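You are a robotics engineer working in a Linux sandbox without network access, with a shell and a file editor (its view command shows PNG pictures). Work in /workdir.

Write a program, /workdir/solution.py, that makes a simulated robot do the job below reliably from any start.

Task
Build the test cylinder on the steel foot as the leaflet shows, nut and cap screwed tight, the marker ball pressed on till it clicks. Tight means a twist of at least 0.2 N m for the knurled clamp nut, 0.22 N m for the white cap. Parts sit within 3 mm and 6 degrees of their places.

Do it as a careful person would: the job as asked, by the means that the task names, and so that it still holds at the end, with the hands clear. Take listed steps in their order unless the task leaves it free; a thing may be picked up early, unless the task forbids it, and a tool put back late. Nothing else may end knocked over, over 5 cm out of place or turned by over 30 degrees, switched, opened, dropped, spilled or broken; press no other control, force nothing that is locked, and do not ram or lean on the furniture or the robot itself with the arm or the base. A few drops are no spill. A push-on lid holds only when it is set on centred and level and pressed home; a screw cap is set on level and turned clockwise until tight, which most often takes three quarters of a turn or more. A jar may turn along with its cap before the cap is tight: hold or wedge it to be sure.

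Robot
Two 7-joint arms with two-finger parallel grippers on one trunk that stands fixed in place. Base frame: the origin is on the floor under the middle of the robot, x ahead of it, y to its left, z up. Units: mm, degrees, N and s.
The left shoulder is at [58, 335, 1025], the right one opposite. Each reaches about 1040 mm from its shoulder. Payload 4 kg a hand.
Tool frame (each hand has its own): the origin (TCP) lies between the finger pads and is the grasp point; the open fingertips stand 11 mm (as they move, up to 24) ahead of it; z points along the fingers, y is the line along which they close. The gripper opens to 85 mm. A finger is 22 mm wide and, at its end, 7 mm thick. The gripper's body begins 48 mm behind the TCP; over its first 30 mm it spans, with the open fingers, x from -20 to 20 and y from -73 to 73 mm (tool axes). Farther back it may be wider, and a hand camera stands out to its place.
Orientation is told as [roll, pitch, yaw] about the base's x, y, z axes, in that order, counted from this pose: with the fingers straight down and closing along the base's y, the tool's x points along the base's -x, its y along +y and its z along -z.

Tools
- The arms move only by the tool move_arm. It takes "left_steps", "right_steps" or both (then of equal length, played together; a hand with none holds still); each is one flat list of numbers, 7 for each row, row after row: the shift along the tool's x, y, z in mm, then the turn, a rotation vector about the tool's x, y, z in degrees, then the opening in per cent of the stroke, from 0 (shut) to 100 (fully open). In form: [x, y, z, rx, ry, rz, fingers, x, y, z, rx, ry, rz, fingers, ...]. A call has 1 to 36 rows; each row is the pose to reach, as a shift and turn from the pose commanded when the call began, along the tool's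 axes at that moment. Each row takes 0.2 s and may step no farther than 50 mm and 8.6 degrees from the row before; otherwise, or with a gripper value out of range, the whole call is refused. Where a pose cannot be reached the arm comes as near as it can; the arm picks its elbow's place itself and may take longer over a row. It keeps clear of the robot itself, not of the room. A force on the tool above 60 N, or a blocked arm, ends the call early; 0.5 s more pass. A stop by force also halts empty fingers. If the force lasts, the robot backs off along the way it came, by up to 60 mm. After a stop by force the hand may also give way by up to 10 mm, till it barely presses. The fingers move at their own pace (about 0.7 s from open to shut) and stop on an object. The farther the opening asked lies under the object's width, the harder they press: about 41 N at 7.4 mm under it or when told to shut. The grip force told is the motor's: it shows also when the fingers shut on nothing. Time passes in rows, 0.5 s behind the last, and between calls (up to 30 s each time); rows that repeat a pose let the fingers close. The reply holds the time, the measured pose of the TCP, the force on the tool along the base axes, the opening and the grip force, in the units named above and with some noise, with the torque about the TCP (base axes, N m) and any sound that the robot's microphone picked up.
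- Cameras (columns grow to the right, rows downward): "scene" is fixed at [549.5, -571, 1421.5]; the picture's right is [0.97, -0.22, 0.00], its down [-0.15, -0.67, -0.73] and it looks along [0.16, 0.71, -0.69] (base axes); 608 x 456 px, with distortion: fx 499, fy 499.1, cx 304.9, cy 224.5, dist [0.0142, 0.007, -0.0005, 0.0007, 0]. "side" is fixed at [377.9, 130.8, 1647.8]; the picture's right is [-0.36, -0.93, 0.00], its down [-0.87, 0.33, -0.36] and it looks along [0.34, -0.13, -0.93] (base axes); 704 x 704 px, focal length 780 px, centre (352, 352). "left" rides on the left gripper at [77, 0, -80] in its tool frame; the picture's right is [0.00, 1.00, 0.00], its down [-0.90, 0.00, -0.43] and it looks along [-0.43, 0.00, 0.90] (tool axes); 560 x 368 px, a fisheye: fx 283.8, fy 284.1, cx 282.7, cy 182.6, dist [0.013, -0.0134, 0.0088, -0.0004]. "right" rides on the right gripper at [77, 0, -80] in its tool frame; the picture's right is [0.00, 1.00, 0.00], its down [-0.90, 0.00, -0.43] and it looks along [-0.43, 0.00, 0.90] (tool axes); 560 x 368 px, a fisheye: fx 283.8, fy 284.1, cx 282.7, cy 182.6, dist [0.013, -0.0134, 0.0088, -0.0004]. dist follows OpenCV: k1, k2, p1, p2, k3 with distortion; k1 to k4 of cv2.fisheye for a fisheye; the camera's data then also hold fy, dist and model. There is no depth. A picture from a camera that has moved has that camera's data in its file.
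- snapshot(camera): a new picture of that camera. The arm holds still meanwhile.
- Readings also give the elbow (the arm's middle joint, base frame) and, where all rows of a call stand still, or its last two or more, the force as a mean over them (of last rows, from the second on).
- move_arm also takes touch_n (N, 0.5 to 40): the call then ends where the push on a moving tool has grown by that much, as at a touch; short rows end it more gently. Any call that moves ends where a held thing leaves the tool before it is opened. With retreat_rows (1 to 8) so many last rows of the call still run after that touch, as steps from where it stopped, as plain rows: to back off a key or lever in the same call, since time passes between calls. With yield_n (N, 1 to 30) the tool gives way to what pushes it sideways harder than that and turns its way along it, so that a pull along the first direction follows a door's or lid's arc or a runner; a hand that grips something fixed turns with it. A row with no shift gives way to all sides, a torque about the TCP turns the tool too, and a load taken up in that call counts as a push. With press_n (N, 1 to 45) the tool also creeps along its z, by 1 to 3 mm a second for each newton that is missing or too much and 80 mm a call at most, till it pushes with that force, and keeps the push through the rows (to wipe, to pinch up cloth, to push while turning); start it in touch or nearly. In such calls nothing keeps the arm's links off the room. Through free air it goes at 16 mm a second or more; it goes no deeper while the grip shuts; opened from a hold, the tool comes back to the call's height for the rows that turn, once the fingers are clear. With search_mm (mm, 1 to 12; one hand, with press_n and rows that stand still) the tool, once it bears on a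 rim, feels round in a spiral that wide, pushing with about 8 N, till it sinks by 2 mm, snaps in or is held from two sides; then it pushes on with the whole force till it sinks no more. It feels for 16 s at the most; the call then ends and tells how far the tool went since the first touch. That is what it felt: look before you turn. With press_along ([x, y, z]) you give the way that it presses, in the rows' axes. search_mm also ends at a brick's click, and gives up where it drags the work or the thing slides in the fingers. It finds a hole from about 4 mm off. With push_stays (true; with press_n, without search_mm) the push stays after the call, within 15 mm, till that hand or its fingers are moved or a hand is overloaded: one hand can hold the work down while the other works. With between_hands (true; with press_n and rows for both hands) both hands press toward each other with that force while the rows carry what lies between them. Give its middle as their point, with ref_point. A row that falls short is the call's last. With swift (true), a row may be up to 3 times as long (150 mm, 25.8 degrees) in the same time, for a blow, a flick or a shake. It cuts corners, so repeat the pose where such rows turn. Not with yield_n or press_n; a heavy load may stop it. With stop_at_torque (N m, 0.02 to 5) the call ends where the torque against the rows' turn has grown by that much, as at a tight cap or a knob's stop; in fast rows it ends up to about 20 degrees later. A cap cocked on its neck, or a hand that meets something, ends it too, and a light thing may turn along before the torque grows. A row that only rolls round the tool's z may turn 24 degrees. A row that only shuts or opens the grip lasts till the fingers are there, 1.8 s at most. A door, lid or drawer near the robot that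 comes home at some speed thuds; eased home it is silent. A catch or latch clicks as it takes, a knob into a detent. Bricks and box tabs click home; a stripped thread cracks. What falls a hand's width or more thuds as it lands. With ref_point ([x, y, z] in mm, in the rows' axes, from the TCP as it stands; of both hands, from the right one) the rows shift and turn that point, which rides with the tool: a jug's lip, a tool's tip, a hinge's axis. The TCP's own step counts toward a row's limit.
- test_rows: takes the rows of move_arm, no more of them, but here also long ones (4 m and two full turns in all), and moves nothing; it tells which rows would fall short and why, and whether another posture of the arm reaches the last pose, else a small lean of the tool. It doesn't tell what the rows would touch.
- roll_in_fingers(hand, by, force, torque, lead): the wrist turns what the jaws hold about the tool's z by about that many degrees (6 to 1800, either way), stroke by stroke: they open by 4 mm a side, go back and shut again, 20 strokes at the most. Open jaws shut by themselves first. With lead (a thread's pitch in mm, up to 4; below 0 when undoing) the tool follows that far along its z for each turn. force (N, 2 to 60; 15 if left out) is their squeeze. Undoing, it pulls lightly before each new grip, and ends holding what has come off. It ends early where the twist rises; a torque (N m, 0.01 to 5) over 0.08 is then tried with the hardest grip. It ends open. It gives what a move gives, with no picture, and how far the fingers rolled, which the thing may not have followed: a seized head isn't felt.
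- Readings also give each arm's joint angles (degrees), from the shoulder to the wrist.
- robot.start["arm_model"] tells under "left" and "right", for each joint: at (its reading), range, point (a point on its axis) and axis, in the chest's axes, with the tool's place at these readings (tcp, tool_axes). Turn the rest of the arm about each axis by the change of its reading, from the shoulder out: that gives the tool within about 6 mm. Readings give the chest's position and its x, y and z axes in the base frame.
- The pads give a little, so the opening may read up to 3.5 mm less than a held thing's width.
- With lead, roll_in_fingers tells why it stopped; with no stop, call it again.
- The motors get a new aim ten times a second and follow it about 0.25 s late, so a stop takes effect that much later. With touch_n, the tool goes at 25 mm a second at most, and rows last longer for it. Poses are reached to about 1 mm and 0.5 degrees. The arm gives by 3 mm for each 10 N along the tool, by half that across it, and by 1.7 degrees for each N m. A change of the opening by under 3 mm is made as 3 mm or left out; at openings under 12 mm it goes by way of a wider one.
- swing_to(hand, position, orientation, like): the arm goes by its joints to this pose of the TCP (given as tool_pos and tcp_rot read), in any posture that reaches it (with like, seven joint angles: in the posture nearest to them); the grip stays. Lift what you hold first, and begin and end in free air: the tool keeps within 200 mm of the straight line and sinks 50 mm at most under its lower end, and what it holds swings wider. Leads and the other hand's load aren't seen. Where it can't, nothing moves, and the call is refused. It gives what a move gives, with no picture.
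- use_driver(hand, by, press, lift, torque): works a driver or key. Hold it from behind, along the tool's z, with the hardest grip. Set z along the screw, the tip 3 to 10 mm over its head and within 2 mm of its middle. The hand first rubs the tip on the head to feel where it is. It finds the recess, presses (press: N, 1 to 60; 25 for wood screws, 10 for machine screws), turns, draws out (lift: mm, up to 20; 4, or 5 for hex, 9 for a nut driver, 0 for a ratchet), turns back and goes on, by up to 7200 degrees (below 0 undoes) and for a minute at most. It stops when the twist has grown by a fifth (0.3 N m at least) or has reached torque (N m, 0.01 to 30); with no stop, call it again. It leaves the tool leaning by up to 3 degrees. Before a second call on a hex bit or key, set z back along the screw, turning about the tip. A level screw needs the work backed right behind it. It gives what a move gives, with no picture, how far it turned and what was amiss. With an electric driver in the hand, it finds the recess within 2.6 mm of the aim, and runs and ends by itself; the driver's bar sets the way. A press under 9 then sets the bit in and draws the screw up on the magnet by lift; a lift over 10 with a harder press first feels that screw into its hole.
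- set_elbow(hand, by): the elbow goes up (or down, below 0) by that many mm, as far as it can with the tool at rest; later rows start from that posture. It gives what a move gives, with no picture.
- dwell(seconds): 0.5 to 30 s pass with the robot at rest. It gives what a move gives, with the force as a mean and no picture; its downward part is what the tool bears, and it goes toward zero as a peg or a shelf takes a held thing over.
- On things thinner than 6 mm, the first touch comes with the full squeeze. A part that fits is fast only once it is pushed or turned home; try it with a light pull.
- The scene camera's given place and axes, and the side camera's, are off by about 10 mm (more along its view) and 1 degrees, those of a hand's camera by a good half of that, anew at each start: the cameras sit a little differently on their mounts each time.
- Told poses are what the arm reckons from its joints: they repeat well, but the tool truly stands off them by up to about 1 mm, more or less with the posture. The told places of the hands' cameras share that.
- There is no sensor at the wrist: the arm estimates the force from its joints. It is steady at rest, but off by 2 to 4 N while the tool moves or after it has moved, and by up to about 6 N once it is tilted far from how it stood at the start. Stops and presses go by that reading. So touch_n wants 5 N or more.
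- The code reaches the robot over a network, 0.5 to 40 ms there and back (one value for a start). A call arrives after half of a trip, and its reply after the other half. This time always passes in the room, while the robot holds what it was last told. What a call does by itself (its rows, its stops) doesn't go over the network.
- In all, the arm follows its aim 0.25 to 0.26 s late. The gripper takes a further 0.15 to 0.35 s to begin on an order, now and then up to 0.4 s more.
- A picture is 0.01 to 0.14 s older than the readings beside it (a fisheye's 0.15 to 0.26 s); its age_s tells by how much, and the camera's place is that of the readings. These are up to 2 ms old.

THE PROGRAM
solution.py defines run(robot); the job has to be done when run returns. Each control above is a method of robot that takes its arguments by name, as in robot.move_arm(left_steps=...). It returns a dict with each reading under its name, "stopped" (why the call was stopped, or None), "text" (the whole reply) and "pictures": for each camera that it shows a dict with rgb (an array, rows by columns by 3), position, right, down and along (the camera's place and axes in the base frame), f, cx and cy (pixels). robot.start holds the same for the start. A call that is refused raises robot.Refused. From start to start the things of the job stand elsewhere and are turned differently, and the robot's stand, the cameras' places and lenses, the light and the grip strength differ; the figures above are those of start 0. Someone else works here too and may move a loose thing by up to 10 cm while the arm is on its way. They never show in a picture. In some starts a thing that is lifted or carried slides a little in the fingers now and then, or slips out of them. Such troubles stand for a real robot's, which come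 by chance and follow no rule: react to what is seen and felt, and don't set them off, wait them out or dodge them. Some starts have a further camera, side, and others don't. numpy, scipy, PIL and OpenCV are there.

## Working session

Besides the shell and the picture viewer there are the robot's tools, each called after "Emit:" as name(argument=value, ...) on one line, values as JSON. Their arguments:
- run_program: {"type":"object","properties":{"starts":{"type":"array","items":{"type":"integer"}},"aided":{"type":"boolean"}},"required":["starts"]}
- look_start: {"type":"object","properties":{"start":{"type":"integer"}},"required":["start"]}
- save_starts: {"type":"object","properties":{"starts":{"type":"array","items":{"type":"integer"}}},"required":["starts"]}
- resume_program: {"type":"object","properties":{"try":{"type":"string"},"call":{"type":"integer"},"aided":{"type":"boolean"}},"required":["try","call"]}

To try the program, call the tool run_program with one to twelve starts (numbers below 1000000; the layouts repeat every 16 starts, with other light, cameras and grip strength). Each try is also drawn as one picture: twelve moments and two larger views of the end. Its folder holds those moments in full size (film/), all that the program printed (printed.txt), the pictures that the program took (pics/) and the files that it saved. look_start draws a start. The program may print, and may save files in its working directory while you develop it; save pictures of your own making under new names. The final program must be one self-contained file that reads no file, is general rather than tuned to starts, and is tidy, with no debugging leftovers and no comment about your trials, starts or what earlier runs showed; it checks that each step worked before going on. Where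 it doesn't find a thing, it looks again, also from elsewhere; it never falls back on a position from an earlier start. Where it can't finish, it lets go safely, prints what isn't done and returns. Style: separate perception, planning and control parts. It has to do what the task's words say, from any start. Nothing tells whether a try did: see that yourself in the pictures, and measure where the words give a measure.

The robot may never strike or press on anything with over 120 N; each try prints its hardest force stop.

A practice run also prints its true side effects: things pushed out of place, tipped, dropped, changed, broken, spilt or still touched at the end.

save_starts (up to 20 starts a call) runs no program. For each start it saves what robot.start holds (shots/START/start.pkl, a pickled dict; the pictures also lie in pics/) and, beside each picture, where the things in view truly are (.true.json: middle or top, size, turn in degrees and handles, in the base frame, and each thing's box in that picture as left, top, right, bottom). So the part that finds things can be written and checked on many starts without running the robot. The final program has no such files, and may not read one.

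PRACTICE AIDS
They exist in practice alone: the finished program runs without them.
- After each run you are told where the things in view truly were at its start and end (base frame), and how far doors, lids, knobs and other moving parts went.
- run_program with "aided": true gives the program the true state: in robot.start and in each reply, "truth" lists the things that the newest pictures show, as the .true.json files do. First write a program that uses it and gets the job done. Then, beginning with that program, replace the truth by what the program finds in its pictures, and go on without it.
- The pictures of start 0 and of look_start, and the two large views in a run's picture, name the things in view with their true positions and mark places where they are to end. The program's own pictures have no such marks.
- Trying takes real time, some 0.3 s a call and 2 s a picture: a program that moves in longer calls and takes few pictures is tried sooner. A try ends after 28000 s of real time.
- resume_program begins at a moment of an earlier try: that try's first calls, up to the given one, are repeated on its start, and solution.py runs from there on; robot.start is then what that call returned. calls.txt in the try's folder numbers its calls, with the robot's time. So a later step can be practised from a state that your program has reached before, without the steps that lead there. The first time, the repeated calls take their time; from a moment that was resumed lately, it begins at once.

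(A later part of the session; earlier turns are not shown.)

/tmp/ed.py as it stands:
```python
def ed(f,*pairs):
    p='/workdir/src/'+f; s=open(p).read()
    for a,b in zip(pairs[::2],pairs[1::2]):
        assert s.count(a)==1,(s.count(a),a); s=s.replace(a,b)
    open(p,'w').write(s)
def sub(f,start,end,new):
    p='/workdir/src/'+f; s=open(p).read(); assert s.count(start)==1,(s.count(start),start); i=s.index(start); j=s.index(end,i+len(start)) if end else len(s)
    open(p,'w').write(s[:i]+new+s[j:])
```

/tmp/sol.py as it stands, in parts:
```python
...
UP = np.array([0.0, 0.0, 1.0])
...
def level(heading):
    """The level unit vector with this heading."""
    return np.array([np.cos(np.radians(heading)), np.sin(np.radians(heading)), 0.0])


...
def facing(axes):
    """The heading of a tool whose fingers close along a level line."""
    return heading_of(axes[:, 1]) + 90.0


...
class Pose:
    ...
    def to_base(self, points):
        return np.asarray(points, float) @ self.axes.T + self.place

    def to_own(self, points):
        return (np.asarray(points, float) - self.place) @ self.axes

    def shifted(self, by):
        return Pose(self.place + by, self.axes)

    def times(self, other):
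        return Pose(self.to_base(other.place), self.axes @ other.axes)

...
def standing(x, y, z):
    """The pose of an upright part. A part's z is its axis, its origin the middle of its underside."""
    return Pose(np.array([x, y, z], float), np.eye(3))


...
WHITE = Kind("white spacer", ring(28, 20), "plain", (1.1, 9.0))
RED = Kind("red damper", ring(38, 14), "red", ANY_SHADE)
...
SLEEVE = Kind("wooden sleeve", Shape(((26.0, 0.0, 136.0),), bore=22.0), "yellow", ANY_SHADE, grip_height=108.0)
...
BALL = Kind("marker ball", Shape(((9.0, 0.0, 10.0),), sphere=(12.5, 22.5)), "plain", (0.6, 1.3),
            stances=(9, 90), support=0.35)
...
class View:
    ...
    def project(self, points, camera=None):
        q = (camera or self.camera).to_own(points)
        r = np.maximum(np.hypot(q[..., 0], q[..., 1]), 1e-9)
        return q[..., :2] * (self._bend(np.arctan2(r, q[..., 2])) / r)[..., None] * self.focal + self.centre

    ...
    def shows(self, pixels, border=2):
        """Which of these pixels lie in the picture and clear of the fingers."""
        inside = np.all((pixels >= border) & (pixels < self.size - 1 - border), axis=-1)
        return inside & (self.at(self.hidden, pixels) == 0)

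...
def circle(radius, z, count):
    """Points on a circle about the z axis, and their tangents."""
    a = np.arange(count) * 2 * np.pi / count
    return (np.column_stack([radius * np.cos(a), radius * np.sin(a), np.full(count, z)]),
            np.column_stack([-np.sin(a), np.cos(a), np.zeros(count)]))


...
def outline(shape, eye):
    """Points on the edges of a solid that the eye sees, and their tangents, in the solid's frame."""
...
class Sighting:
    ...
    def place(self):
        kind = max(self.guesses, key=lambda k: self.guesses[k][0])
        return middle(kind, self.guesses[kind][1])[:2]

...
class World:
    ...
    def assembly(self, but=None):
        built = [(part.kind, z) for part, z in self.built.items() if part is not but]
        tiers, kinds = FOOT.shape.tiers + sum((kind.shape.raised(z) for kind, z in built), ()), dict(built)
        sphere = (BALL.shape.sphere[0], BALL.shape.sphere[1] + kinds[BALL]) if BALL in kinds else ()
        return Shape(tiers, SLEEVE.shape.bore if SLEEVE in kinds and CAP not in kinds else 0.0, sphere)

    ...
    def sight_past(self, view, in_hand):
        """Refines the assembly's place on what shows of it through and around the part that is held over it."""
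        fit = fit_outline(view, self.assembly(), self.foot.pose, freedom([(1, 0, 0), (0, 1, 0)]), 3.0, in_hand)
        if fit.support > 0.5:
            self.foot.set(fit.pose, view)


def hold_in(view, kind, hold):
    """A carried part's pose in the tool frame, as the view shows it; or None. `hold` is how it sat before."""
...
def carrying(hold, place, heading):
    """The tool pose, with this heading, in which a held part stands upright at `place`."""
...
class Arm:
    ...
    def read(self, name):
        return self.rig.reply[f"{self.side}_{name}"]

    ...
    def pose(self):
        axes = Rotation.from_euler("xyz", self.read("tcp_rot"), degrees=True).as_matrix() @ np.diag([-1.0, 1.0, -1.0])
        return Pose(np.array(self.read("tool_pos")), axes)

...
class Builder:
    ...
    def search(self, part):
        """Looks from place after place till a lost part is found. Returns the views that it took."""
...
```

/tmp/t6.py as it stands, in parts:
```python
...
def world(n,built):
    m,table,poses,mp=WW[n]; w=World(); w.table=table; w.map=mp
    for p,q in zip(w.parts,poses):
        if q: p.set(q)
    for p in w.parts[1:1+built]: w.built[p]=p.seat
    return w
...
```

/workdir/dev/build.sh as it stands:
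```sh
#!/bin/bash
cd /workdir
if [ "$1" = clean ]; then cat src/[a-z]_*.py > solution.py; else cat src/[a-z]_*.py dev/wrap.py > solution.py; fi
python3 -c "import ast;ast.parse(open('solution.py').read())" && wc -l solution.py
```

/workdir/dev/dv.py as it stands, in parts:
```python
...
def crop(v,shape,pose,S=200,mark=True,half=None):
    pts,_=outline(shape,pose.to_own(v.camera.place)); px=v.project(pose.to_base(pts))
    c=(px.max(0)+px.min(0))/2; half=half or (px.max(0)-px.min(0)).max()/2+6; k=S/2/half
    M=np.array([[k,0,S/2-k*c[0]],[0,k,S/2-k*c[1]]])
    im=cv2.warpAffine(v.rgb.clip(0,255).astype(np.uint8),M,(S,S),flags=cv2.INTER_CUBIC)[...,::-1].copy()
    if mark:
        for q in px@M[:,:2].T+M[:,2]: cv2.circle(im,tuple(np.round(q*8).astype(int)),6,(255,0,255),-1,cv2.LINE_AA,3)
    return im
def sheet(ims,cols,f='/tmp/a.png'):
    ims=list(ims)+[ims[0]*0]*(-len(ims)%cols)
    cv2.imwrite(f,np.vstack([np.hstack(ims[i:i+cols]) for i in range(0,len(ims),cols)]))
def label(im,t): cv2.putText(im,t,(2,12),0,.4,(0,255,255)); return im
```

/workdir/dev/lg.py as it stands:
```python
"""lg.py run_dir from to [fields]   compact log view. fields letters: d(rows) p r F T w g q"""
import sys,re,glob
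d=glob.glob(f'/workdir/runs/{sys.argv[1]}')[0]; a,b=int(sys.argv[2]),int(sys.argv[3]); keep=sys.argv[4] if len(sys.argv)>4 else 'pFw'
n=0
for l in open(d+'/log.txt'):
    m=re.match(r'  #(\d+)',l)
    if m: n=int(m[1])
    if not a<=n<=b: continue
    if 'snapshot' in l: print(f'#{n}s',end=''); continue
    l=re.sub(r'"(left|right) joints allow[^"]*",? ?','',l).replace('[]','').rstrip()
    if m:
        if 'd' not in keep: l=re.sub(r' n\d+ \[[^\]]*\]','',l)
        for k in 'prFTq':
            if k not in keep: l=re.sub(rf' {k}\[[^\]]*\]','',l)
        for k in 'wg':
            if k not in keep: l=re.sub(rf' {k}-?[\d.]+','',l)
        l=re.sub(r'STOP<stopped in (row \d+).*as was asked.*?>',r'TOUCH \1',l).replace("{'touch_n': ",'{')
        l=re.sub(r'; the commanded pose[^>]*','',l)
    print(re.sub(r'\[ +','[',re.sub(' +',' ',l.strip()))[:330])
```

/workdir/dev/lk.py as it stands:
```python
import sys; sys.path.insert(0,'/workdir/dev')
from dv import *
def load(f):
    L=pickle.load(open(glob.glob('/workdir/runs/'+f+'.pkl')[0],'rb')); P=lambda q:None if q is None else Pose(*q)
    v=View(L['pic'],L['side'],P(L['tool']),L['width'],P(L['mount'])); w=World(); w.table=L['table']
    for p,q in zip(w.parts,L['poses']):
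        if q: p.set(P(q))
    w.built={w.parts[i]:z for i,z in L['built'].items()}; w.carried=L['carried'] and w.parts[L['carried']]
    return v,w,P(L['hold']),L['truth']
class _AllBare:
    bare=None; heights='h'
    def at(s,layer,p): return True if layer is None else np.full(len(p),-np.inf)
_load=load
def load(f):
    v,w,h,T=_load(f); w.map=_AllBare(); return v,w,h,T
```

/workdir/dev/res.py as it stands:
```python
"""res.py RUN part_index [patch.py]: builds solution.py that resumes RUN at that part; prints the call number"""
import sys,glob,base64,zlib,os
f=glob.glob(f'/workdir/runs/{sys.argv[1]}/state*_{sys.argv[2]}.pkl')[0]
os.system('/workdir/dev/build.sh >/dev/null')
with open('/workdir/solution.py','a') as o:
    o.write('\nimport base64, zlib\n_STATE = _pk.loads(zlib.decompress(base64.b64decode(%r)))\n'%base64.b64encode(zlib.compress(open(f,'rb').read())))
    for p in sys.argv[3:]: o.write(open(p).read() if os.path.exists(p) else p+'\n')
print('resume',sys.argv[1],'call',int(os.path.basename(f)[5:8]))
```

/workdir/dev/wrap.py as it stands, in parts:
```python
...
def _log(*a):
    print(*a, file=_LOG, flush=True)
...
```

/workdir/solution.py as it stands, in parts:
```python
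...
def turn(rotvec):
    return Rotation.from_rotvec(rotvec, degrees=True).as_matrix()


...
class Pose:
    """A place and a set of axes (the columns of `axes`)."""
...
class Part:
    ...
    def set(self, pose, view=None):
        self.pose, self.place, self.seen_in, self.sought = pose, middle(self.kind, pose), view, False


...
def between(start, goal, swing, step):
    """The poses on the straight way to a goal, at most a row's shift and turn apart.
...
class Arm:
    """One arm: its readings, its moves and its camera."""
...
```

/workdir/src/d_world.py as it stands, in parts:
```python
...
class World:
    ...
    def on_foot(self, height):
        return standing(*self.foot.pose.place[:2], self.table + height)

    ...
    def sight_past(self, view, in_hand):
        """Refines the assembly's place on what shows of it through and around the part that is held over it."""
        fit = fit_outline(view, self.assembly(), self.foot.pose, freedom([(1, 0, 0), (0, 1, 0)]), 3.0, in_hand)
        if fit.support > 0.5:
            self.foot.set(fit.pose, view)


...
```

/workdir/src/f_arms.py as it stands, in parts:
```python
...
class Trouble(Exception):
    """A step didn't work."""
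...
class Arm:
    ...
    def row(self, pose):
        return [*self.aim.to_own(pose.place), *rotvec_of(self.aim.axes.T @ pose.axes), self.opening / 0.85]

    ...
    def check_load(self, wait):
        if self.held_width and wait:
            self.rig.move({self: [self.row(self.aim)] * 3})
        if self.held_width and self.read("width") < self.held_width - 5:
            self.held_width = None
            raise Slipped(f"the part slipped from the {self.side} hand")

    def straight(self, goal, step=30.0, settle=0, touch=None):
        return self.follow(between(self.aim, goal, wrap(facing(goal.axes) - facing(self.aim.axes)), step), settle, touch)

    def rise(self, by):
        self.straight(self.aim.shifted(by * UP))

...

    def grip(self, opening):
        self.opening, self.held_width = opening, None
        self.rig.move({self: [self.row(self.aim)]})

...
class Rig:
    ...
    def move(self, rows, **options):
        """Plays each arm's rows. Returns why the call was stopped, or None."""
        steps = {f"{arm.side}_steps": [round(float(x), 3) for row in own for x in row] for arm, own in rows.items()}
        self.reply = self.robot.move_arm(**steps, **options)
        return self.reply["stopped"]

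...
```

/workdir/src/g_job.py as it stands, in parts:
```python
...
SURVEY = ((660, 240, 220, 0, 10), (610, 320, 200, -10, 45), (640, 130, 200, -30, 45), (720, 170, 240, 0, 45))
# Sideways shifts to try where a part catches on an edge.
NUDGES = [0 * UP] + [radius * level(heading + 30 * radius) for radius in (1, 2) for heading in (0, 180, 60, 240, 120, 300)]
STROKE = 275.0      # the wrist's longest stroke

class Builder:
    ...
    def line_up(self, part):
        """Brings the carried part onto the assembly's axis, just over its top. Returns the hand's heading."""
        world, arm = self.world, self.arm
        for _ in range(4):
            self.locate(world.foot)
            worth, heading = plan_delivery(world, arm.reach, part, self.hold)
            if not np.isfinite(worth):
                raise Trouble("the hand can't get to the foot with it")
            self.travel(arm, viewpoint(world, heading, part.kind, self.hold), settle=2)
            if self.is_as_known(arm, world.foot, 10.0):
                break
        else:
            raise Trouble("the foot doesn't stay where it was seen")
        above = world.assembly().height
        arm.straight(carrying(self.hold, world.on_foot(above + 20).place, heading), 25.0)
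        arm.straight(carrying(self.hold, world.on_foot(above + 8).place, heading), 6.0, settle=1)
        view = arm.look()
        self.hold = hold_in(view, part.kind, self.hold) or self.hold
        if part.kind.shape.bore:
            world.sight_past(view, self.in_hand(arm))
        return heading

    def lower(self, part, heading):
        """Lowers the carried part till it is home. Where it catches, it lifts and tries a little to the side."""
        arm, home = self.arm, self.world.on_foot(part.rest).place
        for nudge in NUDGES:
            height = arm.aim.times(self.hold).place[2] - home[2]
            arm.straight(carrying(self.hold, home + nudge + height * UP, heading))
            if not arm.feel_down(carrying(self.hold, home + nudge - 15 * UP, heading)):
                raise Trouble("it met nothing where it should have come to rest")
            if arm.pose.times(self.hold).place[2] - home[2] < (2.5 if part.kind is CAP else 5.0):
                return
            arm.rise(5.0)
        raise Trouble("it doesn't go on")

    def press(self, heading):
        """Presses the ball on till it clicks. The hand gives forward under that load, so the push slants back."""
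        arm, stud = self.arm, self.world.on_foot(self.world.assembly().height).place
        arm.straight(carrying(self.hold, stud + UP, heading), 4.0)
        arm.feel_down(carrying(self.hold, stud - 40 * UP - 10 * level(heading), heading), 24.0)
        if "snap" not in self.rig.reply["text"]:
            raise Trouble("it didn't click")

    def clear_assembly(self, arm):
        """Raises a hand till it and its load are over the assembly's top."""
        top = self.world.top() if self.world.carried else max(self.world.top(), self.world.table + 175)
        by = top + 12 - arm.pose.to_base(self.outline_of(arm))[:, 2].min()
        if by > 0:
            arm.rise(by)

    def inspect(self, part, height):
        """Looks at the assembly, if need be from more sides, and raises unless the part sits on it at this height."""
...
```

```bash
cd /workdir && cat > /tmp/t.py <<'E'
import sys; sys.path.insert(0,'/workdir/dev')
from lk import *
import collections
R=collections.defaultdict(list)
for d in sorted(glob.glob('/workdir/runs/01[045]_start*')):
    L=open(d+'/log.txt').read().split('\n')
    for i,l in enumerate(L):
        m=re.search(r'sight_past \[([^\]]*)\] \[[^\]]*\](?: err\[([^\]]*)\])?',l)
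        if m:
            s=np.array(m[1].split(),float); h=re.search(r'err\[([^\]]*)\]',L[i-1]); name=L[i+1].split()[1][:3]
            n=int(re.search(r'#(\d+)',L[i-2])[1]); P=pickle.load(open(f'{d}/look{n:03d}.pkl','rb')); hd=facing(P['tool'][1])
            A=np.array([level(hd),level(hd+90)])
            if h and m[2]:
                he=np.array(h[1].split(),float); fe=np.array(m[2].split(),float)
                R[name].append(np.r_[A@(fe-s-he),A@(fe-he),A@s])
for k,v in R.items():
    v=np.array(v); print(k,len(v),'aim error before',v[:,:2].mean(0),v[:,:2].std(0),'after',v[:,2:4].mean(0),v[:,2:4].std(0),'shift',v[:,4:].mean(0),v[:,4:].std(0))
ims=[]
for f in ('015_start8/look077','015_start6/look074','015_start7/look067','015_start9/look067'):
    try: v,w,h,T=load(f)
    except Exception as e: print(f,e); continue
    h=hold_in(v,RED,h); w.sight_past(v,[(RED.shape,v.tool.times(h))])
    ims.append(crop(v,RED.shape,v.tool.times(h),300,half=90))
    pts,_=outline(w.assembly(),w.foot.pose.to_own(v.camera.place)); px=v.project(w.foot.pose.to_base(pts))
    c=v.project(v.tool.times(h).to_base(outline(RED.shape,v.tool.times(h).to_own(v.camera.place))[0])); c=(c.max(0)+c.min(0))/2
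    for q in (px-c)*150/90+150: cv2.circle(ims[-1],tuple(np.round(q*8).astype(int)),6,(0,255,255),-1,cv2.LINE_AA,3)
sheet(ims,4)
E
python3 /tmp/t.py
```

```text
bra 29 aim error before [0.59 0.21] [0.55 0.56] after [0.4  0.23] [0.65 0.82] shift [-0.18  0.02] [0.66 0.69]
whi 12 aim error before [0.17 0.21] [0.55 0.44] after [-0.02  0.21] [0.62 0.4 ] shift [-0.18  0.  ] [0.36 0.41]
red 12 aim error before [0.21 0.05] [0.55 0.29] after [0.59 0.13] [0.89 0.48] shift [0.37 0.08] [0.95 0.41]
blu 12 aim error before [0.23 0.19] [0.42 0.79] after [0.06 0.45] [0.67 0.96] shift [-0.17  0.26] [0.58 0.51]
bla 12 aim error before [0.68 0.36] [0.61 0.57] after [0.17 0.44] [0.61 0.78] shift [-0.51  0.07] [0.31 0.67]
knu 11 aim error before [0.67 0.  ] [0.55 0.78] after [ 0.48 -0.12] [0.46 0.44] shift [-0.19 -0.13] [0.32 0.6 ]
woo 10 aim error before [1.37 0.44] [0.73 0.44] after [0.2  0.07] [0.42 0.33] shift [-1.17 -0.36] [0.51 0.45]
```

View /tmp/a.png

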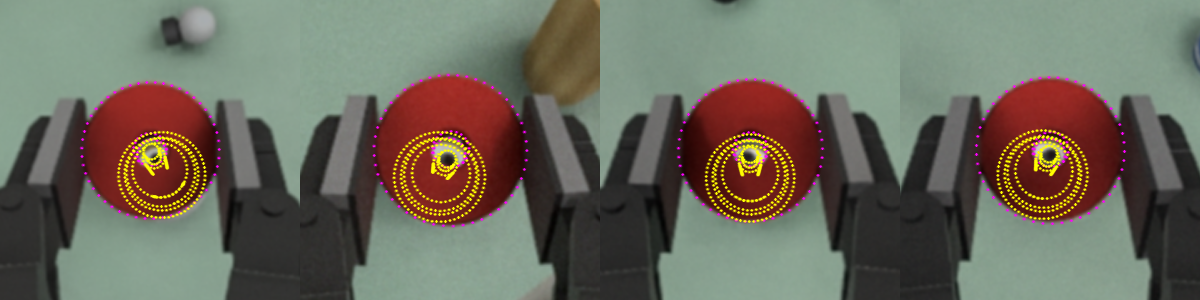

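```bash
cd /workdir && python3 dev/lg.py 015_start9 309 343 prF | cut -c1-150 | grep -v '^>' | sed -n '1,22p;38,60p'; for s in 6 7 8; do grep -B9 snap\' runs/015_start$s/log.txt | grep -E "hold_in|touch_n" | sed -E 's/ T\[.*STOP<stopped in (row [0-9]+).*/ \1/' | cut -c1-170; done
cat > /tmp/t.py <<'E'
import sys; sys.path.insert(0,'/workdir/dev')
from lk import *
ims=[];b=[]
for f in sorted(glob.glob('/workdir/runs/015_start*/look*.pkl')):
    L=pickle.load(open(f,'rb'))
    if L['carried']!=10: continue
    view,w,hold,T=load(f[14:-4]); kind=BALL
    h=hold_in(view,kind,hold)
    ims.append(label(crop(view,BALL.shape,view.tool.times(hold),130),f[23:-4]))
    b.append(label(crop(view,BALL.shape,view.tool.times(h or hold),130),'' if h else 'none'))
sheet(ims+b,len(b))
E
python3 /tmp/t.py
```

```text
#309sobserve 0.0s marker:[588.2 -76. 752.9] err[0.2 0. 0.9]
#310 t=560.1 | r p[590.7,-80.3,803.4] r[0.2,0.1,117.1] F[0.0,0.5,-0.8]
#311sobserve 0.0s marker:[588.1 -75.6 752.9] err[0.1 0.4 0.9]
#312 t=562.2 {8.0} | r p[590.0,-80.2,767.2] r[0.2,0.1,116.7] F[1.0,-0.9,-0.5]
#313 t=564.1 | r p[590.0,-80.1,767.5] r[0.2,0.1,116.7] F[1.1,-1.0,-0.4]
#314 t=565.1 | r p[590.2,-79.9,828.2] r[0.1,0.1,116.6] F[1.0,0.4,-0.6]
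#315 t=569.5 | r p[514.8,168.9,973.3] r[-0.2,45.1,-132.2] F[0.2,1.0,-1.5]
#316shold_in d[-0.2 0.2 -0.2] a0.0 [519.3 173.7 959.5] err[0.3 -0.3 0.5]
observe 0.0s steel:[589.4 249.5 817.7] err[-0.6 -1.5 0.7]
#317 t=571.5 | r p[580.4,239.8,964.1] r[2.3,81.4,-130.0] F[0.6,1.8,-2.9]
#318 t=572.8 | r p[579.9,240.2,950.4] r[2.0,81.3,-130.3] F[0.7,2.6,-0.8]
#319shold_in d[0. 0. 0.] a0.0 [589.1 250. 943.2] err[0.1 -1. 0.2]
#320 t=573.8 | r p[580.3,239.1,943.3] r[2.0,81.3,-130.2] F[0.4,1.8,-1.7]
#321 t=577.5 {24.0} | r p[578.4,237.8,935.0] r[0.2,84.1,-131.6] F[2.0,2.6,0.1] TOUCH row 15
<press TROUBLE it didn't click
<mount TROUBLE it didn't click
#322 t=578.4 | r p[576.5,235.3,977.2] r[0.2,83.8,-131.7] F[1.6,0.9,-2.2]
#323 t=582.7 | r p[600.7,-79.4,812.3] r[-0.1,0.1,-154.5] F[0.2,0.9,-1.0]
#324 t=585.6 {7.0} | r p[601.1,-78.4,767.0] r[-0.1,0.0,-154.5] F[-0.4,0.0,1.5] TOUCH row 12
#325 t=586.7 | r p[600.6,-79.5,767.0] r[-0.1,0.0,-154.5] F[0.1,0.4,0.5]
#326 t=588.0 | r p[600.3,-79.6,866.6] r[-0.2,0.0,-154.5] F[0.4,0.3,-1.4]
#327 t=589.5 | r p[600.9,-78.8,867.7] r[-0.1,0.0,-154.5] F[0.5,-0.1,-0.8]
#342 t=607.6 {24.0} | r p[578.0,238.0,933.7] r[-5.1,84.2,-137.2] F[2.4,2.1,-2.7] TOUCH row 15 ['heard: snap']
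#343 t=608.7 | r p[577.9,237.9,933.5] r[-5.1,84.2,-137.2] F[1.7,1.4,-3.2]
    hold_in d[-0.2 -0.3 -0.2] a0.0 [502.1  17.4 958.8] err[ 0.1  0.4 -1.2]
    hold_in d[-0.  -0.1 -0. ] a0.0 [587.  -44.  942.4] err[ 0.   0.  -0.6]
  #324 t=581.7 {'touch_n': 24.0} | l n15 [-42.1  -0.   -3.4   0.   -0.    0.    0. ] p[576.2,-36.1,933.1] r[1.1,83.2,145.7] F[0.1,1.8,-2.0] row 12
    hold_in d[0.6 0.3 0.4] a0.0 [596.3 134.5 953.5] err[-0.7 -0.5 -0.5]
    hold_in d[-0.1  0.  -0. ] a0.0 [671.7 197.  943.6] err[-0.3  0.  -0.4]
  #335 t=573.4 {'touch_n': 24.0} | r n15 [-36.1  -0.1  22.   -0.    0.   -0.    0. ] p[661.9,190.1,940.6] r[0.1,47.9,-138.8] F[4.0,0.4,0.0] row 15
    hold_in d[-0.3  0.5 -0.3] a0.0 [501.4 -92.4 958.5] err[-0.6 -0.4 -0.5]
    hold_in d[-0.1 -0.  -0.1] a0.0 [607.5 -89.7 942.1] err[-0.5 -0.7 -0.9]
  #361 t=616.7 {'touch_n': 24.0} | r n15 [-42.1  -0.1  -3.6  -0.1  -0.    0.    0. ] p[589.4,-89.8,923.4] r[-4.1,82.8,177.5] F[-0.8,-1.5,-1.8] row 14
```

View /tmp/a.png

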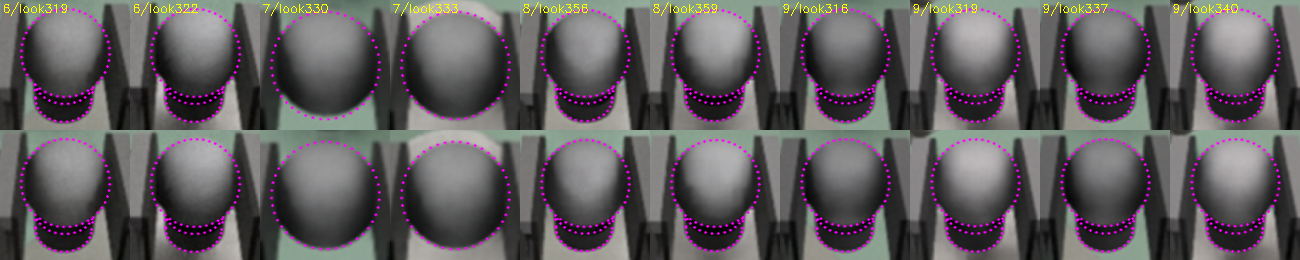

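```bash
cd /workdir && cat > /tmp/e.py <<'E'
import sys; sys.path.insert(0,'/workdir/dev')
from ed import *
sub('g_job.py','    def press(self, heading):','    def clear_assembly','''    def press(self, heading):
        """Presses the ball on till it clicks, in short steps that steer against the arm's sideways give."""
        arm, stud = self.arm, self.world.on_foot(self.world.assembly().height).place
        start = carrying(self.hold, stud + UP, heading)
        arm.straight(start, 4.0, settle=1)
        unloaded, clicked = arm.read("force")[2], False
        for _ in range(24):
            arm.shove((start.place - arm.pose.place) * (1, 1, 0) - 2.0 * UP)
            clicked = "snap" in self.rig.reply["text"]
            if clicked or arm.read("force")[2] - unloaded > 32 or arm.pose.place[2] < start.place[2] - 11:
                break
        arm.shove(arm.pose.place - arm.aim.place)
        if not clicked:
            raise Trouble("it didn't click")

''')
ed('f_arms.py','''    def grip(self, opening):''','''    def shove(self, by):
        """Shifts the commanded pose, which the hand need not follow as it bears on something."""
        goal = self.aim.shifted(by)
        stopped = self.rig.move({self: [self.row(goal)]})
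        self.aim = self.pose if stopped else goal
        self.check_load(stopped)

    def grip(self, opening):''')
ed('g_job.py','''        if part.kind.shape.bore:
            world.sight_past''','''        if part.kind is SLEEVE:
            world.sight_past''',
'''# Sideways shifts to try where a part catches on an edge.
NUDGES = [0 * UP] + [radius * level(heading + 30 * radius) for radius in (1, 2) for heading in (0, 180, 60, 240, 120, 300)]
''','''# Sideways shifts to try where a part catches on an edge, as seen from the hand: how far, and which way.
NUDGES = [(0.5, 180)] + [(radius, way) for radius in (1.2, 2.2) for way in (180, 120, 240, 0, 60, 300)]
''','''        for nudge in NUDGES:
            height =''','''        for nudge in (radius * level(heading + way) for radius, way in NUDGES):
            height =''')
ed('d_world.py','"""Refines the assembly\'s place on what shows of it through and around the part that is held over it."""','"""Refines the assembly\'s place on what shows of it past the sleeve that is held over it."""')
E
python3 /tmp/e.py
cat > /tmp/p.py <<'E'
_press=Builder.press; _OFF=[3.5,3,2.5,2,1.5,1,0,0]
def _p2(s,heading):
    d=_OFF.pop(0); _log('OFFSET',d); f=s.world.foot; keep=f.pose; f.pose=keep.shifted(d*level(heading+WAY))
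    try: _press(s,heading)
    finally: f.pose=keep
Builder.press=_p2
E
python3 dev/res.py 015_start9 10 WAY=0 /tmp/p.py
```

```text
resume 015_start9 call 307
```

Emit:
resume_program(try="015_start9", call=307, aided=true)

```text
start 9: the program ran to its end; ended at 674 s after 108 calls; force stops 0; side effects: none; picture: runs/016_start9/film.png
truly, at the start (base frame, mm): steel foot middle [590.0, 249.0, 817.0], turned 56.0 degrees; brass weight middle [774.0, 22.0, 747.0], turned -158.0 degrees; white spacer middle [603.0, 5.0, 750.0], turned -103.0 degrees; red damper middle [771.0, -202.0, 747.0], turned 113.0 degrees; blue logger middle [706.0, 164.0, 750.0], turned 38.0 degrees; black spacer middle [738.0, -63.0, 747.0], turned -104.0 degrees; brass weight middle [576.0, -197.0, 747.0], turned 67.0 degrees; wooden sleeve middle [850.0, -27.0, 808.0], turned 34.0 degrees; knurled clamp nut middle [700.0, 70.0, 747.0], turned -159.0 degrees; white cap middle [674.0, -33.0, 755.0], turned -21.0 degrees; marker ball middle [588.0, -76.0, 752.0], turned 116.0 degrees
truly, at the end (base frame, mm): steel foot middle [590.0, 251.0, 817.0], turned 59.0 degrees; brass weight middle [590.0, 252.0, 773.0], turned -114.0 degrees; white spacer middle [590.0, 251.0, 791.0], turned -55.0 degrees; red damper middle [590.0, 251.0, 808.0], turned 166.0 degrees; blue logger middle [590.0, 251.0, 825.0], turned 0.0 degrees; black spacer middle [590.0, 251.0, 842.0], turned -56.0 degrees; brass weight middle [590.0, 251.0, 857.0], turned 63.0 degrees; wooden sleeve middle [589.0, 251.0, 826.0], turned 60.0 degrees; knurled clamp nut middle [590.0, 251.0, 872.0], turned 141.0 degrees; white cap middle [590.0, 251.0, 902.0], turned -46.0 degrees;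 marker ball middle [590.0, 251.0, 927.0], turned -125.0 degrees; processor module middle [595.0, -705.0, 749.0], turned -90.0 degrees; sensor board middle [580.0, -790.0, 747.0], turned -96.0 degrees
marker ball: it didn't click
marker ball: it didn't click
The test cylinder is built.
```

```bash
cd /workdir && cat > dev/pr.py <<'E'
import sys,re,glob,numpy as np
for d in sorted(glob.glob('/workdir/runs/'+sys.argv[1])):
    on=False
    for l in open(d+'/log.txt'):
        if l.startswith('>press'): on=True; p0=None; print('\n',d[-10:],end=' '); continue
        if l.startswith('OFFSET'): print(l.strip(),end=' ')
        if on and l[0] in '<>': on=False
        m=on and re.search(r' p\[([^\]]*)\] r\[([^\]]*)\] F\[([^\]]*)\]',l)
        if m:
            p,r,F=[np.array(x.split(','),float) for x in m.groups()]
            if p0 is None: p0=p; hd=np.radians(r[2]-r[0]+180); A=np.array([[np.cos(hd),np.sin(hd),0],[-np.sin(hd),np.cos(hd),0],[0,0,1]])
            q=A@(p-p0); print('(%.1f %.1f %.1f|%.0f%s)'%(*q,F[2],' SNAP'*('snap' in l)),end='')
E
python3 dev/pr.py '016*'; grep -h "hold_in\|steel" runs/016*/log.txt | cut -c1-140
```

```text
OFFSET 3.5 
 016_start9 (0.0 0.0 0.0|-2)(0.8 -0.1 -1.6|-2)(0.9 -0.1 -1.7|1)(0.6 -0.1 -1.7|2)(0.6 -0.1 -1.8|4)(0.6 -0.1 -1.8|6)(0.5 -0.1 -1.9|8)(0.4 -0.0 -1.9|9)(0.8 -0.1 -2.0|11)(1.1 0.0 -2.1|12)(0.9 0.3 -2.5|14)(0.8 0.3 -2.6|15)(1.1 0.2 -2.7|17)(1.1 0.2 -2.8|19)(0.8 0.2 -2.9|20)(0.9 0.2 -3.0|22)(0.8 0.0 -2.7|23)(-2.8 -0.2 -18.3|11)(-2.0 0.4 -17.9|-1)OFFSET 3 
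 016_start9 (0.0 0.0 0.0|-0)(-1.1 -1.2 -1.8|-1)(0.2 -0.6 -1.9|2)(0.3 -0.6 -1.9|4)(0.0 -0.5 -2.0|6)(0.0 -0.5 -2.0|7)(0.2 -0.1 -2.0|9)(-0.0 -0.4 -2.1|10)(-0.0 -0.3 -2.2|12)(0.3 -0.2 -2.3|13)(0.3 -0.3 -2.4|14)(0.1 -0.3 -2.4|16)(-0.0 -0.1 -2.5|18)(0.5 -0.1 -2.8|19)(0.3 -0.2 -2.8|21)(0.4 -0.2 -3.0|23)(0.2 -0.1 -3.0|24)(-2.7 0.7 -17.9|12)(-2.9 0.8 -17.4|-1)OFFSET 2.5 
 016_start9 (0.0 0.0 0.0|-2)(-1.2 0.1 -2.2|-2)(-0.2 -0.1 -2.3|-0)(-0.2 0.1 -2.3|2)(-0.6 0.0 -2.8|2)(-0.1 -0.2 -2.8|4)(-0.3 0.1 -3.1|6)(0.1 0.2 -3.4|7)(-0.9 -0.5 -9.2|6)(-0.9 -0.4 -9.3|7)(0.1 -0.1 -9.2|9)(-0.7 0.0 -9.5|10)(-0.2 -0.1 -9.8|11)(-0.1 0.1 -10.2|13 SNAP)(-0.4 0.0 -9.8|-1)    hold_in d[-0.5  0.3 -0.4] a0.0 [519.5 173.4 960. ] err[-0.5 -0.6  1. ]
    observe 0.0s steel:[588.9 250.  817.7] err[-1.1 -1.   0.7]
    hold_in d[-0.  -0.1 -0. ] a0.0 [589.3 250.  943.2] err[-0.7 -1.   0.2]
    hold_in d[0.1 0.3 0.1] a0.0 [519.6 173.3 959.4] err[-0.4 -0.7  0.4]
    observe 0.0s steel:[588.5 250.4 817.7] err[-1.5 -0.6  0.7]
    hold_in d[0. 0. 0.] a0.0 [588.8 250.4 943.4] err[-0.2 -0.6  0.4]
    hold_in d[0.1 0.3 0.1] a0.0 [520.3 173.2 960.7] err[ 0.3 -0.8  0.7]
    observe 0.0s steel:[589.  249.5 817.7] err[-1.  -1.5  0.7]
    hold_in d[ 0.  -0.1  0. ] a0.0 [589.1 249.2 943.7] err[ 0.1 -0.8  0.7]
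    observe 0.0s steel:[589.6 250.5 817.7] err[-0.4 -0.5  0.7]
```

```bash
cd /workdir && cat > /tmp/e.py <<'E'
import sys; sys.path.insert(0,'/workdir/dev')
from ed import *
sub('g_job.py','    def press(self, heading):','    def clear_assembly','''    def press(self, heading):
        """Presses the ball on till it clicks. Where it bears on the stud's top, it tries a little to the side."""
        arm, stud = self.arm, self.world.on_foot(self.world.assembly().height).place
        for radius, way in NUDGES[:1] + NUDGES[-6:]:
            start = carrying(self.hold, stud + UP + radius * level(heading + way), heading)
            arm.straight(start, 4.0, settle=1)
            if arm.bear_down(*BALL_PUSH):
                return
            depth = start.place[2] - arm.pose.place[2]
            if depth > 12:
                raise Trouble("it slid off the stud")
            arm.rise(depth + 1)
        raise Trouble("it doesn't click")

''')
ed('g_job.py','''STROKE = 275.0 ''','''# How hard the ball may be pushed, by how deep it has gone: gently till the stud is in its socket.
BALL_PUSH = (4.0, 6.0, 13.0, 15.0), (17.0, 32.0, 32.0, 0.0)
STROKE = 275.0 ''')
ed('f_arms.py','''    def grip(self, opening):''','''    def bear_down(self, depths, forces):
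        """Pushes down, steering against the arm's sideways give, till it clicks or the force is the most allowed
        at that depth. Then it takes the load off. Returns whether it clicked."""
        start, unloaded = self.pose.place, self.read("force")[2]
        for _ in range(30):
            self.shove((start - self.pose.place) * (1, 1, 0) - 2.0 * UP)
            allowed = np.interp(start[2] - self.pose.place[2], depths, forces)
            if "snap" in self.rig.reply["text"] or self.read("force")[2] - unloaded > allowed:
                break
        heard = self.rig.reply["text"]
        self.shove(self.pose.place - self.aim.place)
        return "snap" in heard + self.rig.reply["text"]

    def grip(self, opening):''')
E
python3 /tmp/e.py; dev/build.sh; python3 dev/lg.py 015_start6 57 68 p | cut -c1-170 | grep -v outline_of; python3 dev/lg.py 015_start7 314 326 pw | cut -c1-170| grep -v outline_of
```

```text
1963 solution.py
#57sobserve 0.0s red:[785.3 62.8 747. ] err[-0.7 0.8 -0. ]
#58 t=80.6 | l p[778.1,65.4,801.9]
#59sobserve 0.0s red:LOST
#60 t=81.8 | l p[777.4,65.8,864.9]
#61 t=83.9 | l p[729.3,83.8,975.2]
#62sobserve 0.1s red:[798.2 119.5 747. ] err[1.2 -0.5 -0. ] MOVED
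>grasp_on red damper
#63 t=86.2 | l p[790.4,121.9,865.4]
#64sobserve 0.0s red:[797.6 121.1 747. ] err[0.6 1.1 -0. ]
#65 t=87.6 | l p[789.6,123.4,801.6]
#66sobserve 0.0s red:[796.6 120.5 747. ] err[-0.4 0.5 -0. ]
#67 t=89.8 {8.0} | l p[788.3,122.7,765.5]
#68 t=91.5 | l p[788.0,122.2,765.7]
#314 t=545.7 | r p[692.1,-316.9,765.9] w24.8
#315 t=546.6 | r p[691.5,-317.5,826.0] w24.8
>line_up marker ball
#316 t=548.2 | r p[658.2,-172.4,873.3] w0.0 STOP<stopped in row 6 (right hand): the held thing left the tool>
#317 t=549.4 | r p[658.2,-172.5,873.2] w0.0
<line_up TROUBLE the part slipped from the right hand
>note_fall
<mount TROUBLE the part slipped from the right hand
>let_go
>mount marker ball
>pick marker ball
>approach marker ball
#318 t=552.7 | r p[599.1,-185.2,974.9] w85.0
#319sobserve 0.1s steel:[671.3 199.8 816.2] err[-0.7 0.8 -0.8] marker:[668.4 -183.1 757.2] err[0.4 0.9 0.2] MOVED
>grasp_on marker ball
#320 t=554.8 | r p[658.3,-185.8,871.3] w43.8
#321sobserve 0.1s marker:[667.4 -184.1 757.2] err[-0.6 -0.1 0.2] MOVED
>grasp_on marker ball
#322 t=556.0 | r p[658.3,-186.6,872.5] w43.8
#323sobserve 0.0s marker:[667.9 -183.9 757.2] err[-0.1 0.1 0.2]
#324 t=557.4 | r p[658.2,-186.2,807.5] w43.8
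#325sobserve 0.0s marker:[667.3 -184.4 757.2] err[-0.7 -0.4 0.2]
#326 t=559.6 {8.0} | r p[658.3,-186.4,771.4] w43.8
```

```bash
cd /workdir && cat > dev/drop.py <<'E'

_rng = np.random.default_rng(SEED); _dropped = set(); _follow = Arm.follow; _lu = Builder.line_up; _armed = [False]
def _lu2(s, part):
    _armed[0] = part not in _dropped and s.world.parts.index(part) in WHICH
    _dropped.add(part); return _lu(s, part)
Builder.line_up = _lu2
def _follow2(arm, poses, settle=0, touch=None):
    if not _armed[0]: return _follow(arm, poses, settle, touch)
    _armed[0] = False; poses = list(poses)
    if TILT:
        kind = _B.world.carried.kind; g = Pose(arm.aim.place + (40 if kind is not SLEEVE else -20) * UP, arm.aim.axes @ turn((0, TILT * _rng.uniform(0.6, 1.1), 0)))
        poses = between(arm.aim, g, 0, 30.0); k = len(poses); _follow(arm, poses); poses = poses[-1:] * 2
    else:
        k = int(_rng.integers(1, len(poses) + 1))
        if k > 2: _follow(arm, poses[:k - 2])
        poses = poses[max(k - 2, 0):k]
    _log('DROP', _B.world.carried.kind.name, k); w = arm.held_width; arm.opening = min(w + 14, 85); arm.held_width = None
    _follow(arm, poses, 2); arm.grip(0.0); arm.held_width = w; arm.check_load(False)
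Arm.follow = _follow2
E
dev/build.sh; (echo "SEED=1; TILT=0; WHICH=range(1,11)"; cat dev/drop.py) >> solution.py
```

```text
1963 solution.py
```

Emit:
run_program(starts=[10,12,13], aided=true)

```text
start 10: the program ran to its end; ended at 398 s after 270 calls; force stops 0; side effects: none; picture: runs/017_start10/film.png
truly, at the start (base frame, mm): steel foot middle [659.0, -50.0, 817.0], turned -57.0 degrees; brass weight middle [828.0, 373.0, 747.0], turned -65.0 degrees; white spacer middle [621.0, -230.0, 750.0], turned -22.0 degrees; red damper middle [658.0, 39.0, 747.0], turned -70.0 degrees; blue logger middle [596.0, 118.0, 750.0], turned 160.0 degrees; black spacer middle [849.0, 289.0, 747.0], turned -141.0 degrees; brass weight middle [584.0, 20.0, 747.0], turned -72.0 degrees; wooden sleeve middle [746.0, -44.0, 808.0], turned 169.0 degrees; knurled clamp nut middle [720.0, 317.0, 747.0], turned 2.0 degrees; white cap middle [722.0, 212.0, 755.0], turned 150.0 degrees; marker ball middle [631.0, -143.0, 752.0], turned -46.0 degrees
truly, at the end (base frame, mm): steel foot middle [659.0, -49.0, 817.0], turned -57.0 degrees; brass weight middle [828.0, 373.0, 747.0], turned -65.0 degrees; white spacer middle [608.0, -148.0, 754.0], turned -51.0 degrees; red damper middle [658.0, 39.0, 747.0], turned -70.0 degrees; blue logger middle [596.0, 118.0, 750.0], turned 160.0 degrees; black spacer middle [849.0, 289.0, 747.0], turned -141.0 degrees; brass weight middle [659.0, -49.0, 773.0], turned 45.0 degrees; wooden sleeve middle [746.0, -44.0, 808.0], turned 169.0 degrees; knurled clamp nut middle [720.0, 317.0, 747.0], turned 2.0 degrees; white cap middle [722.0, 212.0, 755.0], turned 150.0 degrees; marker ball middle [634.0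, -140.0, 752.0], turned 20.0 degrees; sensor board middle [580.0, -640.0, 747.0], turned -96.0 degrees; processor module middle [595.0, -555.0, 749.0], turned -90.0 degrees
brass weight: the part slipped from the right hand
white spacer: the part slipped from the right hand
white spacer: the white spacer is nowhere to be seen
white spacer: the white spacer is nowhere to be seen
white spacer: the white spacer is nowhere to be seen
white spacer: the white spacer is nowhere to be seen
white spacer: the white spacer is nowhere to be seen
white spacer: the white spacer is nowhere to be seen
white spacer: the white spacer is nowhere to be seen
Stopped: the white spacer can't be fitted
Not done: white spacer, red damper, blue logger, black spacer, brass weight, knurled clamp nut, wooden sleeve, white cap, marker ball

start 12: the program ran to its end; ended at 861 s after 538 calls; force stops 0; side effects: tc sleeve on the floor; picture: runs/017_start12/film.png
truly, at the start (base frame, mm): steel foot middle [614.0, 54.0, 817.0], turned -94.0 degrees; brass weight middle [661.0, 139.0, 747.0], turned 141.0 degrees; white spacer middle [650.0, -78.0, 750.0], turned -162.0 degrees; red damper middle [815.0, -385.0, 747.0], turned 161.0 degrees; blue logger middle [752.0, 258.0, 750.0], turned 36.0 degrees; black spacer middle [666.0, 274.0, 747.0], turned 167.0 degrees; brass weight middle [750.0, -286.0, 747.0], turned -103.0 degrees; wooden sleeve middle [639.0, -175.0, 808.0], turned -155.0 degrees; knurled clamp nut middle [626.0, 324.0, 747.0], turned 79.0 degrees; white cap middle [714.0, 50.0, 755.0], turned 54.0 degrees; marker ball middle [566.0, 176.0, 752.0], turned -129.0 degrees
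truly, at the end (base frame, mm): steel foot middle [613.0, 55.0, 817.0], turned -91.0 degrees; brass weight middle [613.0, 55.0, 857.0], turned 139.0 degrees; white spacer middle [613.0, 56.0, 791.0], turned 172.0 degrees; red damper middle [613.0, 55.0, 808.0], turned -125.0 degrees; blue logger middle [613.0, 55.0, 825.0], turned -15.0 degrees; black spacer middle [613.0, 55.0, 842.0], turned 155.0 degrees; brass weight middle [613.0, 56.0, 773.0], turned -147.0 degrees; wooden sleeve middle [359.0, 287.0, 26.0], turned -99.0 degrees; knurled clamp nut middle [613.0, 55.0, 872.0], turned 19.0 degrees; white cap middle [714.0, 50.0, 755.0], turned 54.0 degrees; marker ball middle [566.0, 176.0, 752.0], turned -129.0 degrees; processor module middle [595.0, -655.0, 749.0], turned -90.0 degrees; sensor board middle [580.0, -740.0, 747.0], turned -96.0 degrees
brass weight: the part slipped from the right hand
white spacer: the part slipped from the right hand
red damper: the part slipped from the right hand
blue logger: the part slipped from the left hand
black spacer: the part slipped from the left hand
brass weight: the part slipped from the left hand
knurled clamp nut: the part slipped from the left hand
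wooden sleeve: the part slipped from the right hand
wooden sleeve: the wooden sleeve is nowhere to be seen
wooden sleeve: the wooden sleeve is nowhere to be seen
wooden sleeve: the wooden sleeve is nowhere to be seen
wooden sleeve: the wooden sleeve is nowhere to be seen
wooden sleeve: the wooden sleeve is nowhere to be seen
wooden sleeve: the wooden sleeve is nowhere to be seen
wooden sleeve: the wooden sleeve is nowhere to be seen
Stopped: the wooden sleeve can't be fitted
Not done: wooden sleeve, white cap, marker ball

start 13: the program ran to its end; ended at 463 s after 348 calls; force stops 0; side effects: tc logger on the floor; picture: runs/017_start13/film.png
truly, at the start (base frame, mm): steel foot middle [562.0, 81.0, 817.0], turned -169.0 degrees; brass weight middle [715.0, 192.0, 747.0], turned 54.0 degrees; white spacer middle [705.0, 66.0, 750.0], turned 159.0 degrees; red damper middle [679.0, -80.0, 747.0], turned -31.0 degrees; blue logger middle [721.0, 273.0, 750.0], turned -54.0 degrees; black spacer middle [780.0, 417.0, 747.0], turned 116.0 degrees; brass weight middle [557.0, -131.0, 747.0], turned 25.0 degrees; wooden sleeve middle [749.0, -107.0, 808.0], turned 88.0 degrees; knurled clamp nut middle [810.0, 104.0, 747.0], turned -123.0 degrees; white cap middle [593.0, 316.0, 755.0], turned 11.0 degrees; marker ball middle [597.0, 248.0, 752.0], turned -12.0 degrees
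truly, at the end (base frame, mm): steel foot middle [561.0, 81.0, 817.0], turned -169.0 degrees; brass weight middle [561.0, 81.0, 773.0], turned 96.0 degrees; white spacer middle [561.0, 81.0, 791.0], turned 80.0 degrees; red damper middle [561.0, 81.0, 808.0], turned -45.0 degrees; blue logger middle [430.0, -18.0, 10.0], turned -70.0 degrees; black spacer middle [780.0, 417.0, 747.0], turned 116.0 degrees; brass weight middle [557.0, -131.0, 747.0], turned 25.0 degrees; wooden sleeve middle [749.0, -107.0, 808.0], turned 88.0 degrees; knurled clamp nut middle [810.0, 104.0, 747.0], turned -123.0 degrees; white cap middle [593.0, 316.0, 755.0], turned 11.0 degrees; marker ball middle [597.0, 248.0, 752.0], turned -12.0 degrees; sensor board middle [580.0, -590.0, 747.0], turned -96.0 degrees; processor module middle [595.0, -505.0, 749.0], turned -90.0 degrees
brass weight: the part slipped from the right hand
brass weight: the part slipped from the right hand
white spacer: the part slipped from the right hand
red damper: the part slipped from the right hand
blue logger: the part slipped from the right hand
blue logger: the blue logger is nowhere to be seen
blue logger: the blue logger is nowhere to be seen
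blue logger: the blue logger is nowhere to be seen
blue logger: the blue logger is nowhere to be seen
blue logger: the blue logger is nowhere to be seen
blue logger: the blue logger is nowhere to be seen
blue logger: the blue logger is nowhere to be seen
Stopped: the blue logger can't be fitted
Not done: blue logger, black spacer, brass weight, knurled clamp nut, wooden sleeve, white cap, marker ball
```

```bash
cd /workdir && python3 dev/st.py '017*' | cut -c1-700; grep -A12 "DROP white" runs/017_start10/log.txt | cut -c1-150 | grep -v "^>" | tail -7; cat > /tmp/t.py <<'E'
import sys; sys.path.insert(0,'/workdir/dev')
from lk import *
ims=[]
for f in sorted(glob.glob('/workdir/runs/017_start10/look*.pkl')):
    n=int(f[-7:-4])
    if not 50<n<85: continue
    v,w,h,T=load(f[14:-4]); p=standing(620,-145,740)
    if v.shows(v.project(p.place[None]))[0] and len(ims)<6: ims.append(label(crop(v,WHITE.shape,p,200,mark=False,half=45),str(n)))
sheet(ims,6)
M=pickle.load(open(glob.glob('/workdir/runs/017_start13/state*_1.pkl')[0],'rb'))['map']
print([(int(y),int(M['cells'][np.argmax(M['room'][:,j]>0),j,0])) for j,y in list(enumerate(M['cells'][0,:,1]))[30:150:12]])
E
python3 /tmp/t.py
```

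```text
017_start10 grip 39.1 minq2 4 maxq 81 nudges {} | bra-1.2
     #27 thud; #28 the part slipped from the right hand; #89 the white spacer is nowhere to be seen; #269 the white spacer can't be fitted
017_start12 grip 24.5 minq2 1 maxq 170 nudges {} | bra-1.7 whi+0.6 red-0.3 blu-0.5 bla+0.4 bra-1.3 knu+5.7 knuT-1.3
     #28 thud; #29 the part slipped from the right hand; #61 thud; #62 the part slipped from the right hand; #93 thud; #94 the part slipped from the right hand; #98 swing; #127 thud; #128 the part slipped from the left hand; #221 thud; #222 the part slipped from the left hand; #327 thud; #328 thud; #328 the part slipped from the right hand; #357 the wooden sleeve is nowhere to be seen; #537 the wooden sleeve can't be fitted
017_start13 grip 34.4 minq2 6 maxq 104 nudges {} | bra-1.5 whi+0.5 red-1.3
     #28 thud; #29 the part slipped from the right hand; #40  the held thing left the tool; #41 the part slipped from the right hand; #72 thud; #73 the part slipped from the right hand; #104 thud; #105 the part slipped from the right hand; #118 hold red d[-1.2 0.5 1.8] a3.6; #136 thud; #137 the part slipped from the right hand; #167 the blue logger is nowhere to be seen; #347 the blue logger can't be fitted
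DROP white spacer 3
  #59 t=72.8  | r n4 [ 26.3 -57.2 -37.4   4.2  -0.   -4.2  49.4] p[580.8,-152.6,894.8] r[-0.3,44.8,-161.0] F[0.1,-2.3,0.9] T[0.36,-0.19,0.19] w42.3 g0
  #60 t=74.1  | r n1 [0. 0. 0. 0. 0. 0. 0.] p[580.8,-152.6,894.7] r[-0.3,44.8,-161.0] F[-0.1,-2.3,0.9] T[0.39,-0.22,0.18] w0.0 g27.7 q[ 11  28 -10 126
<line_up TROUBLE the part slipped from the right hand
<mount TROUBLE the part slipped from the right hand
  #61 t=75.9  | r n6 [ 20.7  -0.3 -93.1  -0.1 -24.9  -0.  100. ] p[532.5,-169.2,975.7] r[-0.1,20.1,-160.6] F[0.3,-0.9,-1.0] T[0.04,-0.06,0.02] w85.2 g
  #62 snapshot right
[(-600, 500), (-480, 500), (-360, 500), (-240, 500), (-120, 500), (0, 500), (120, 500), (240, 500), (360, 500), (480, 500)]
```

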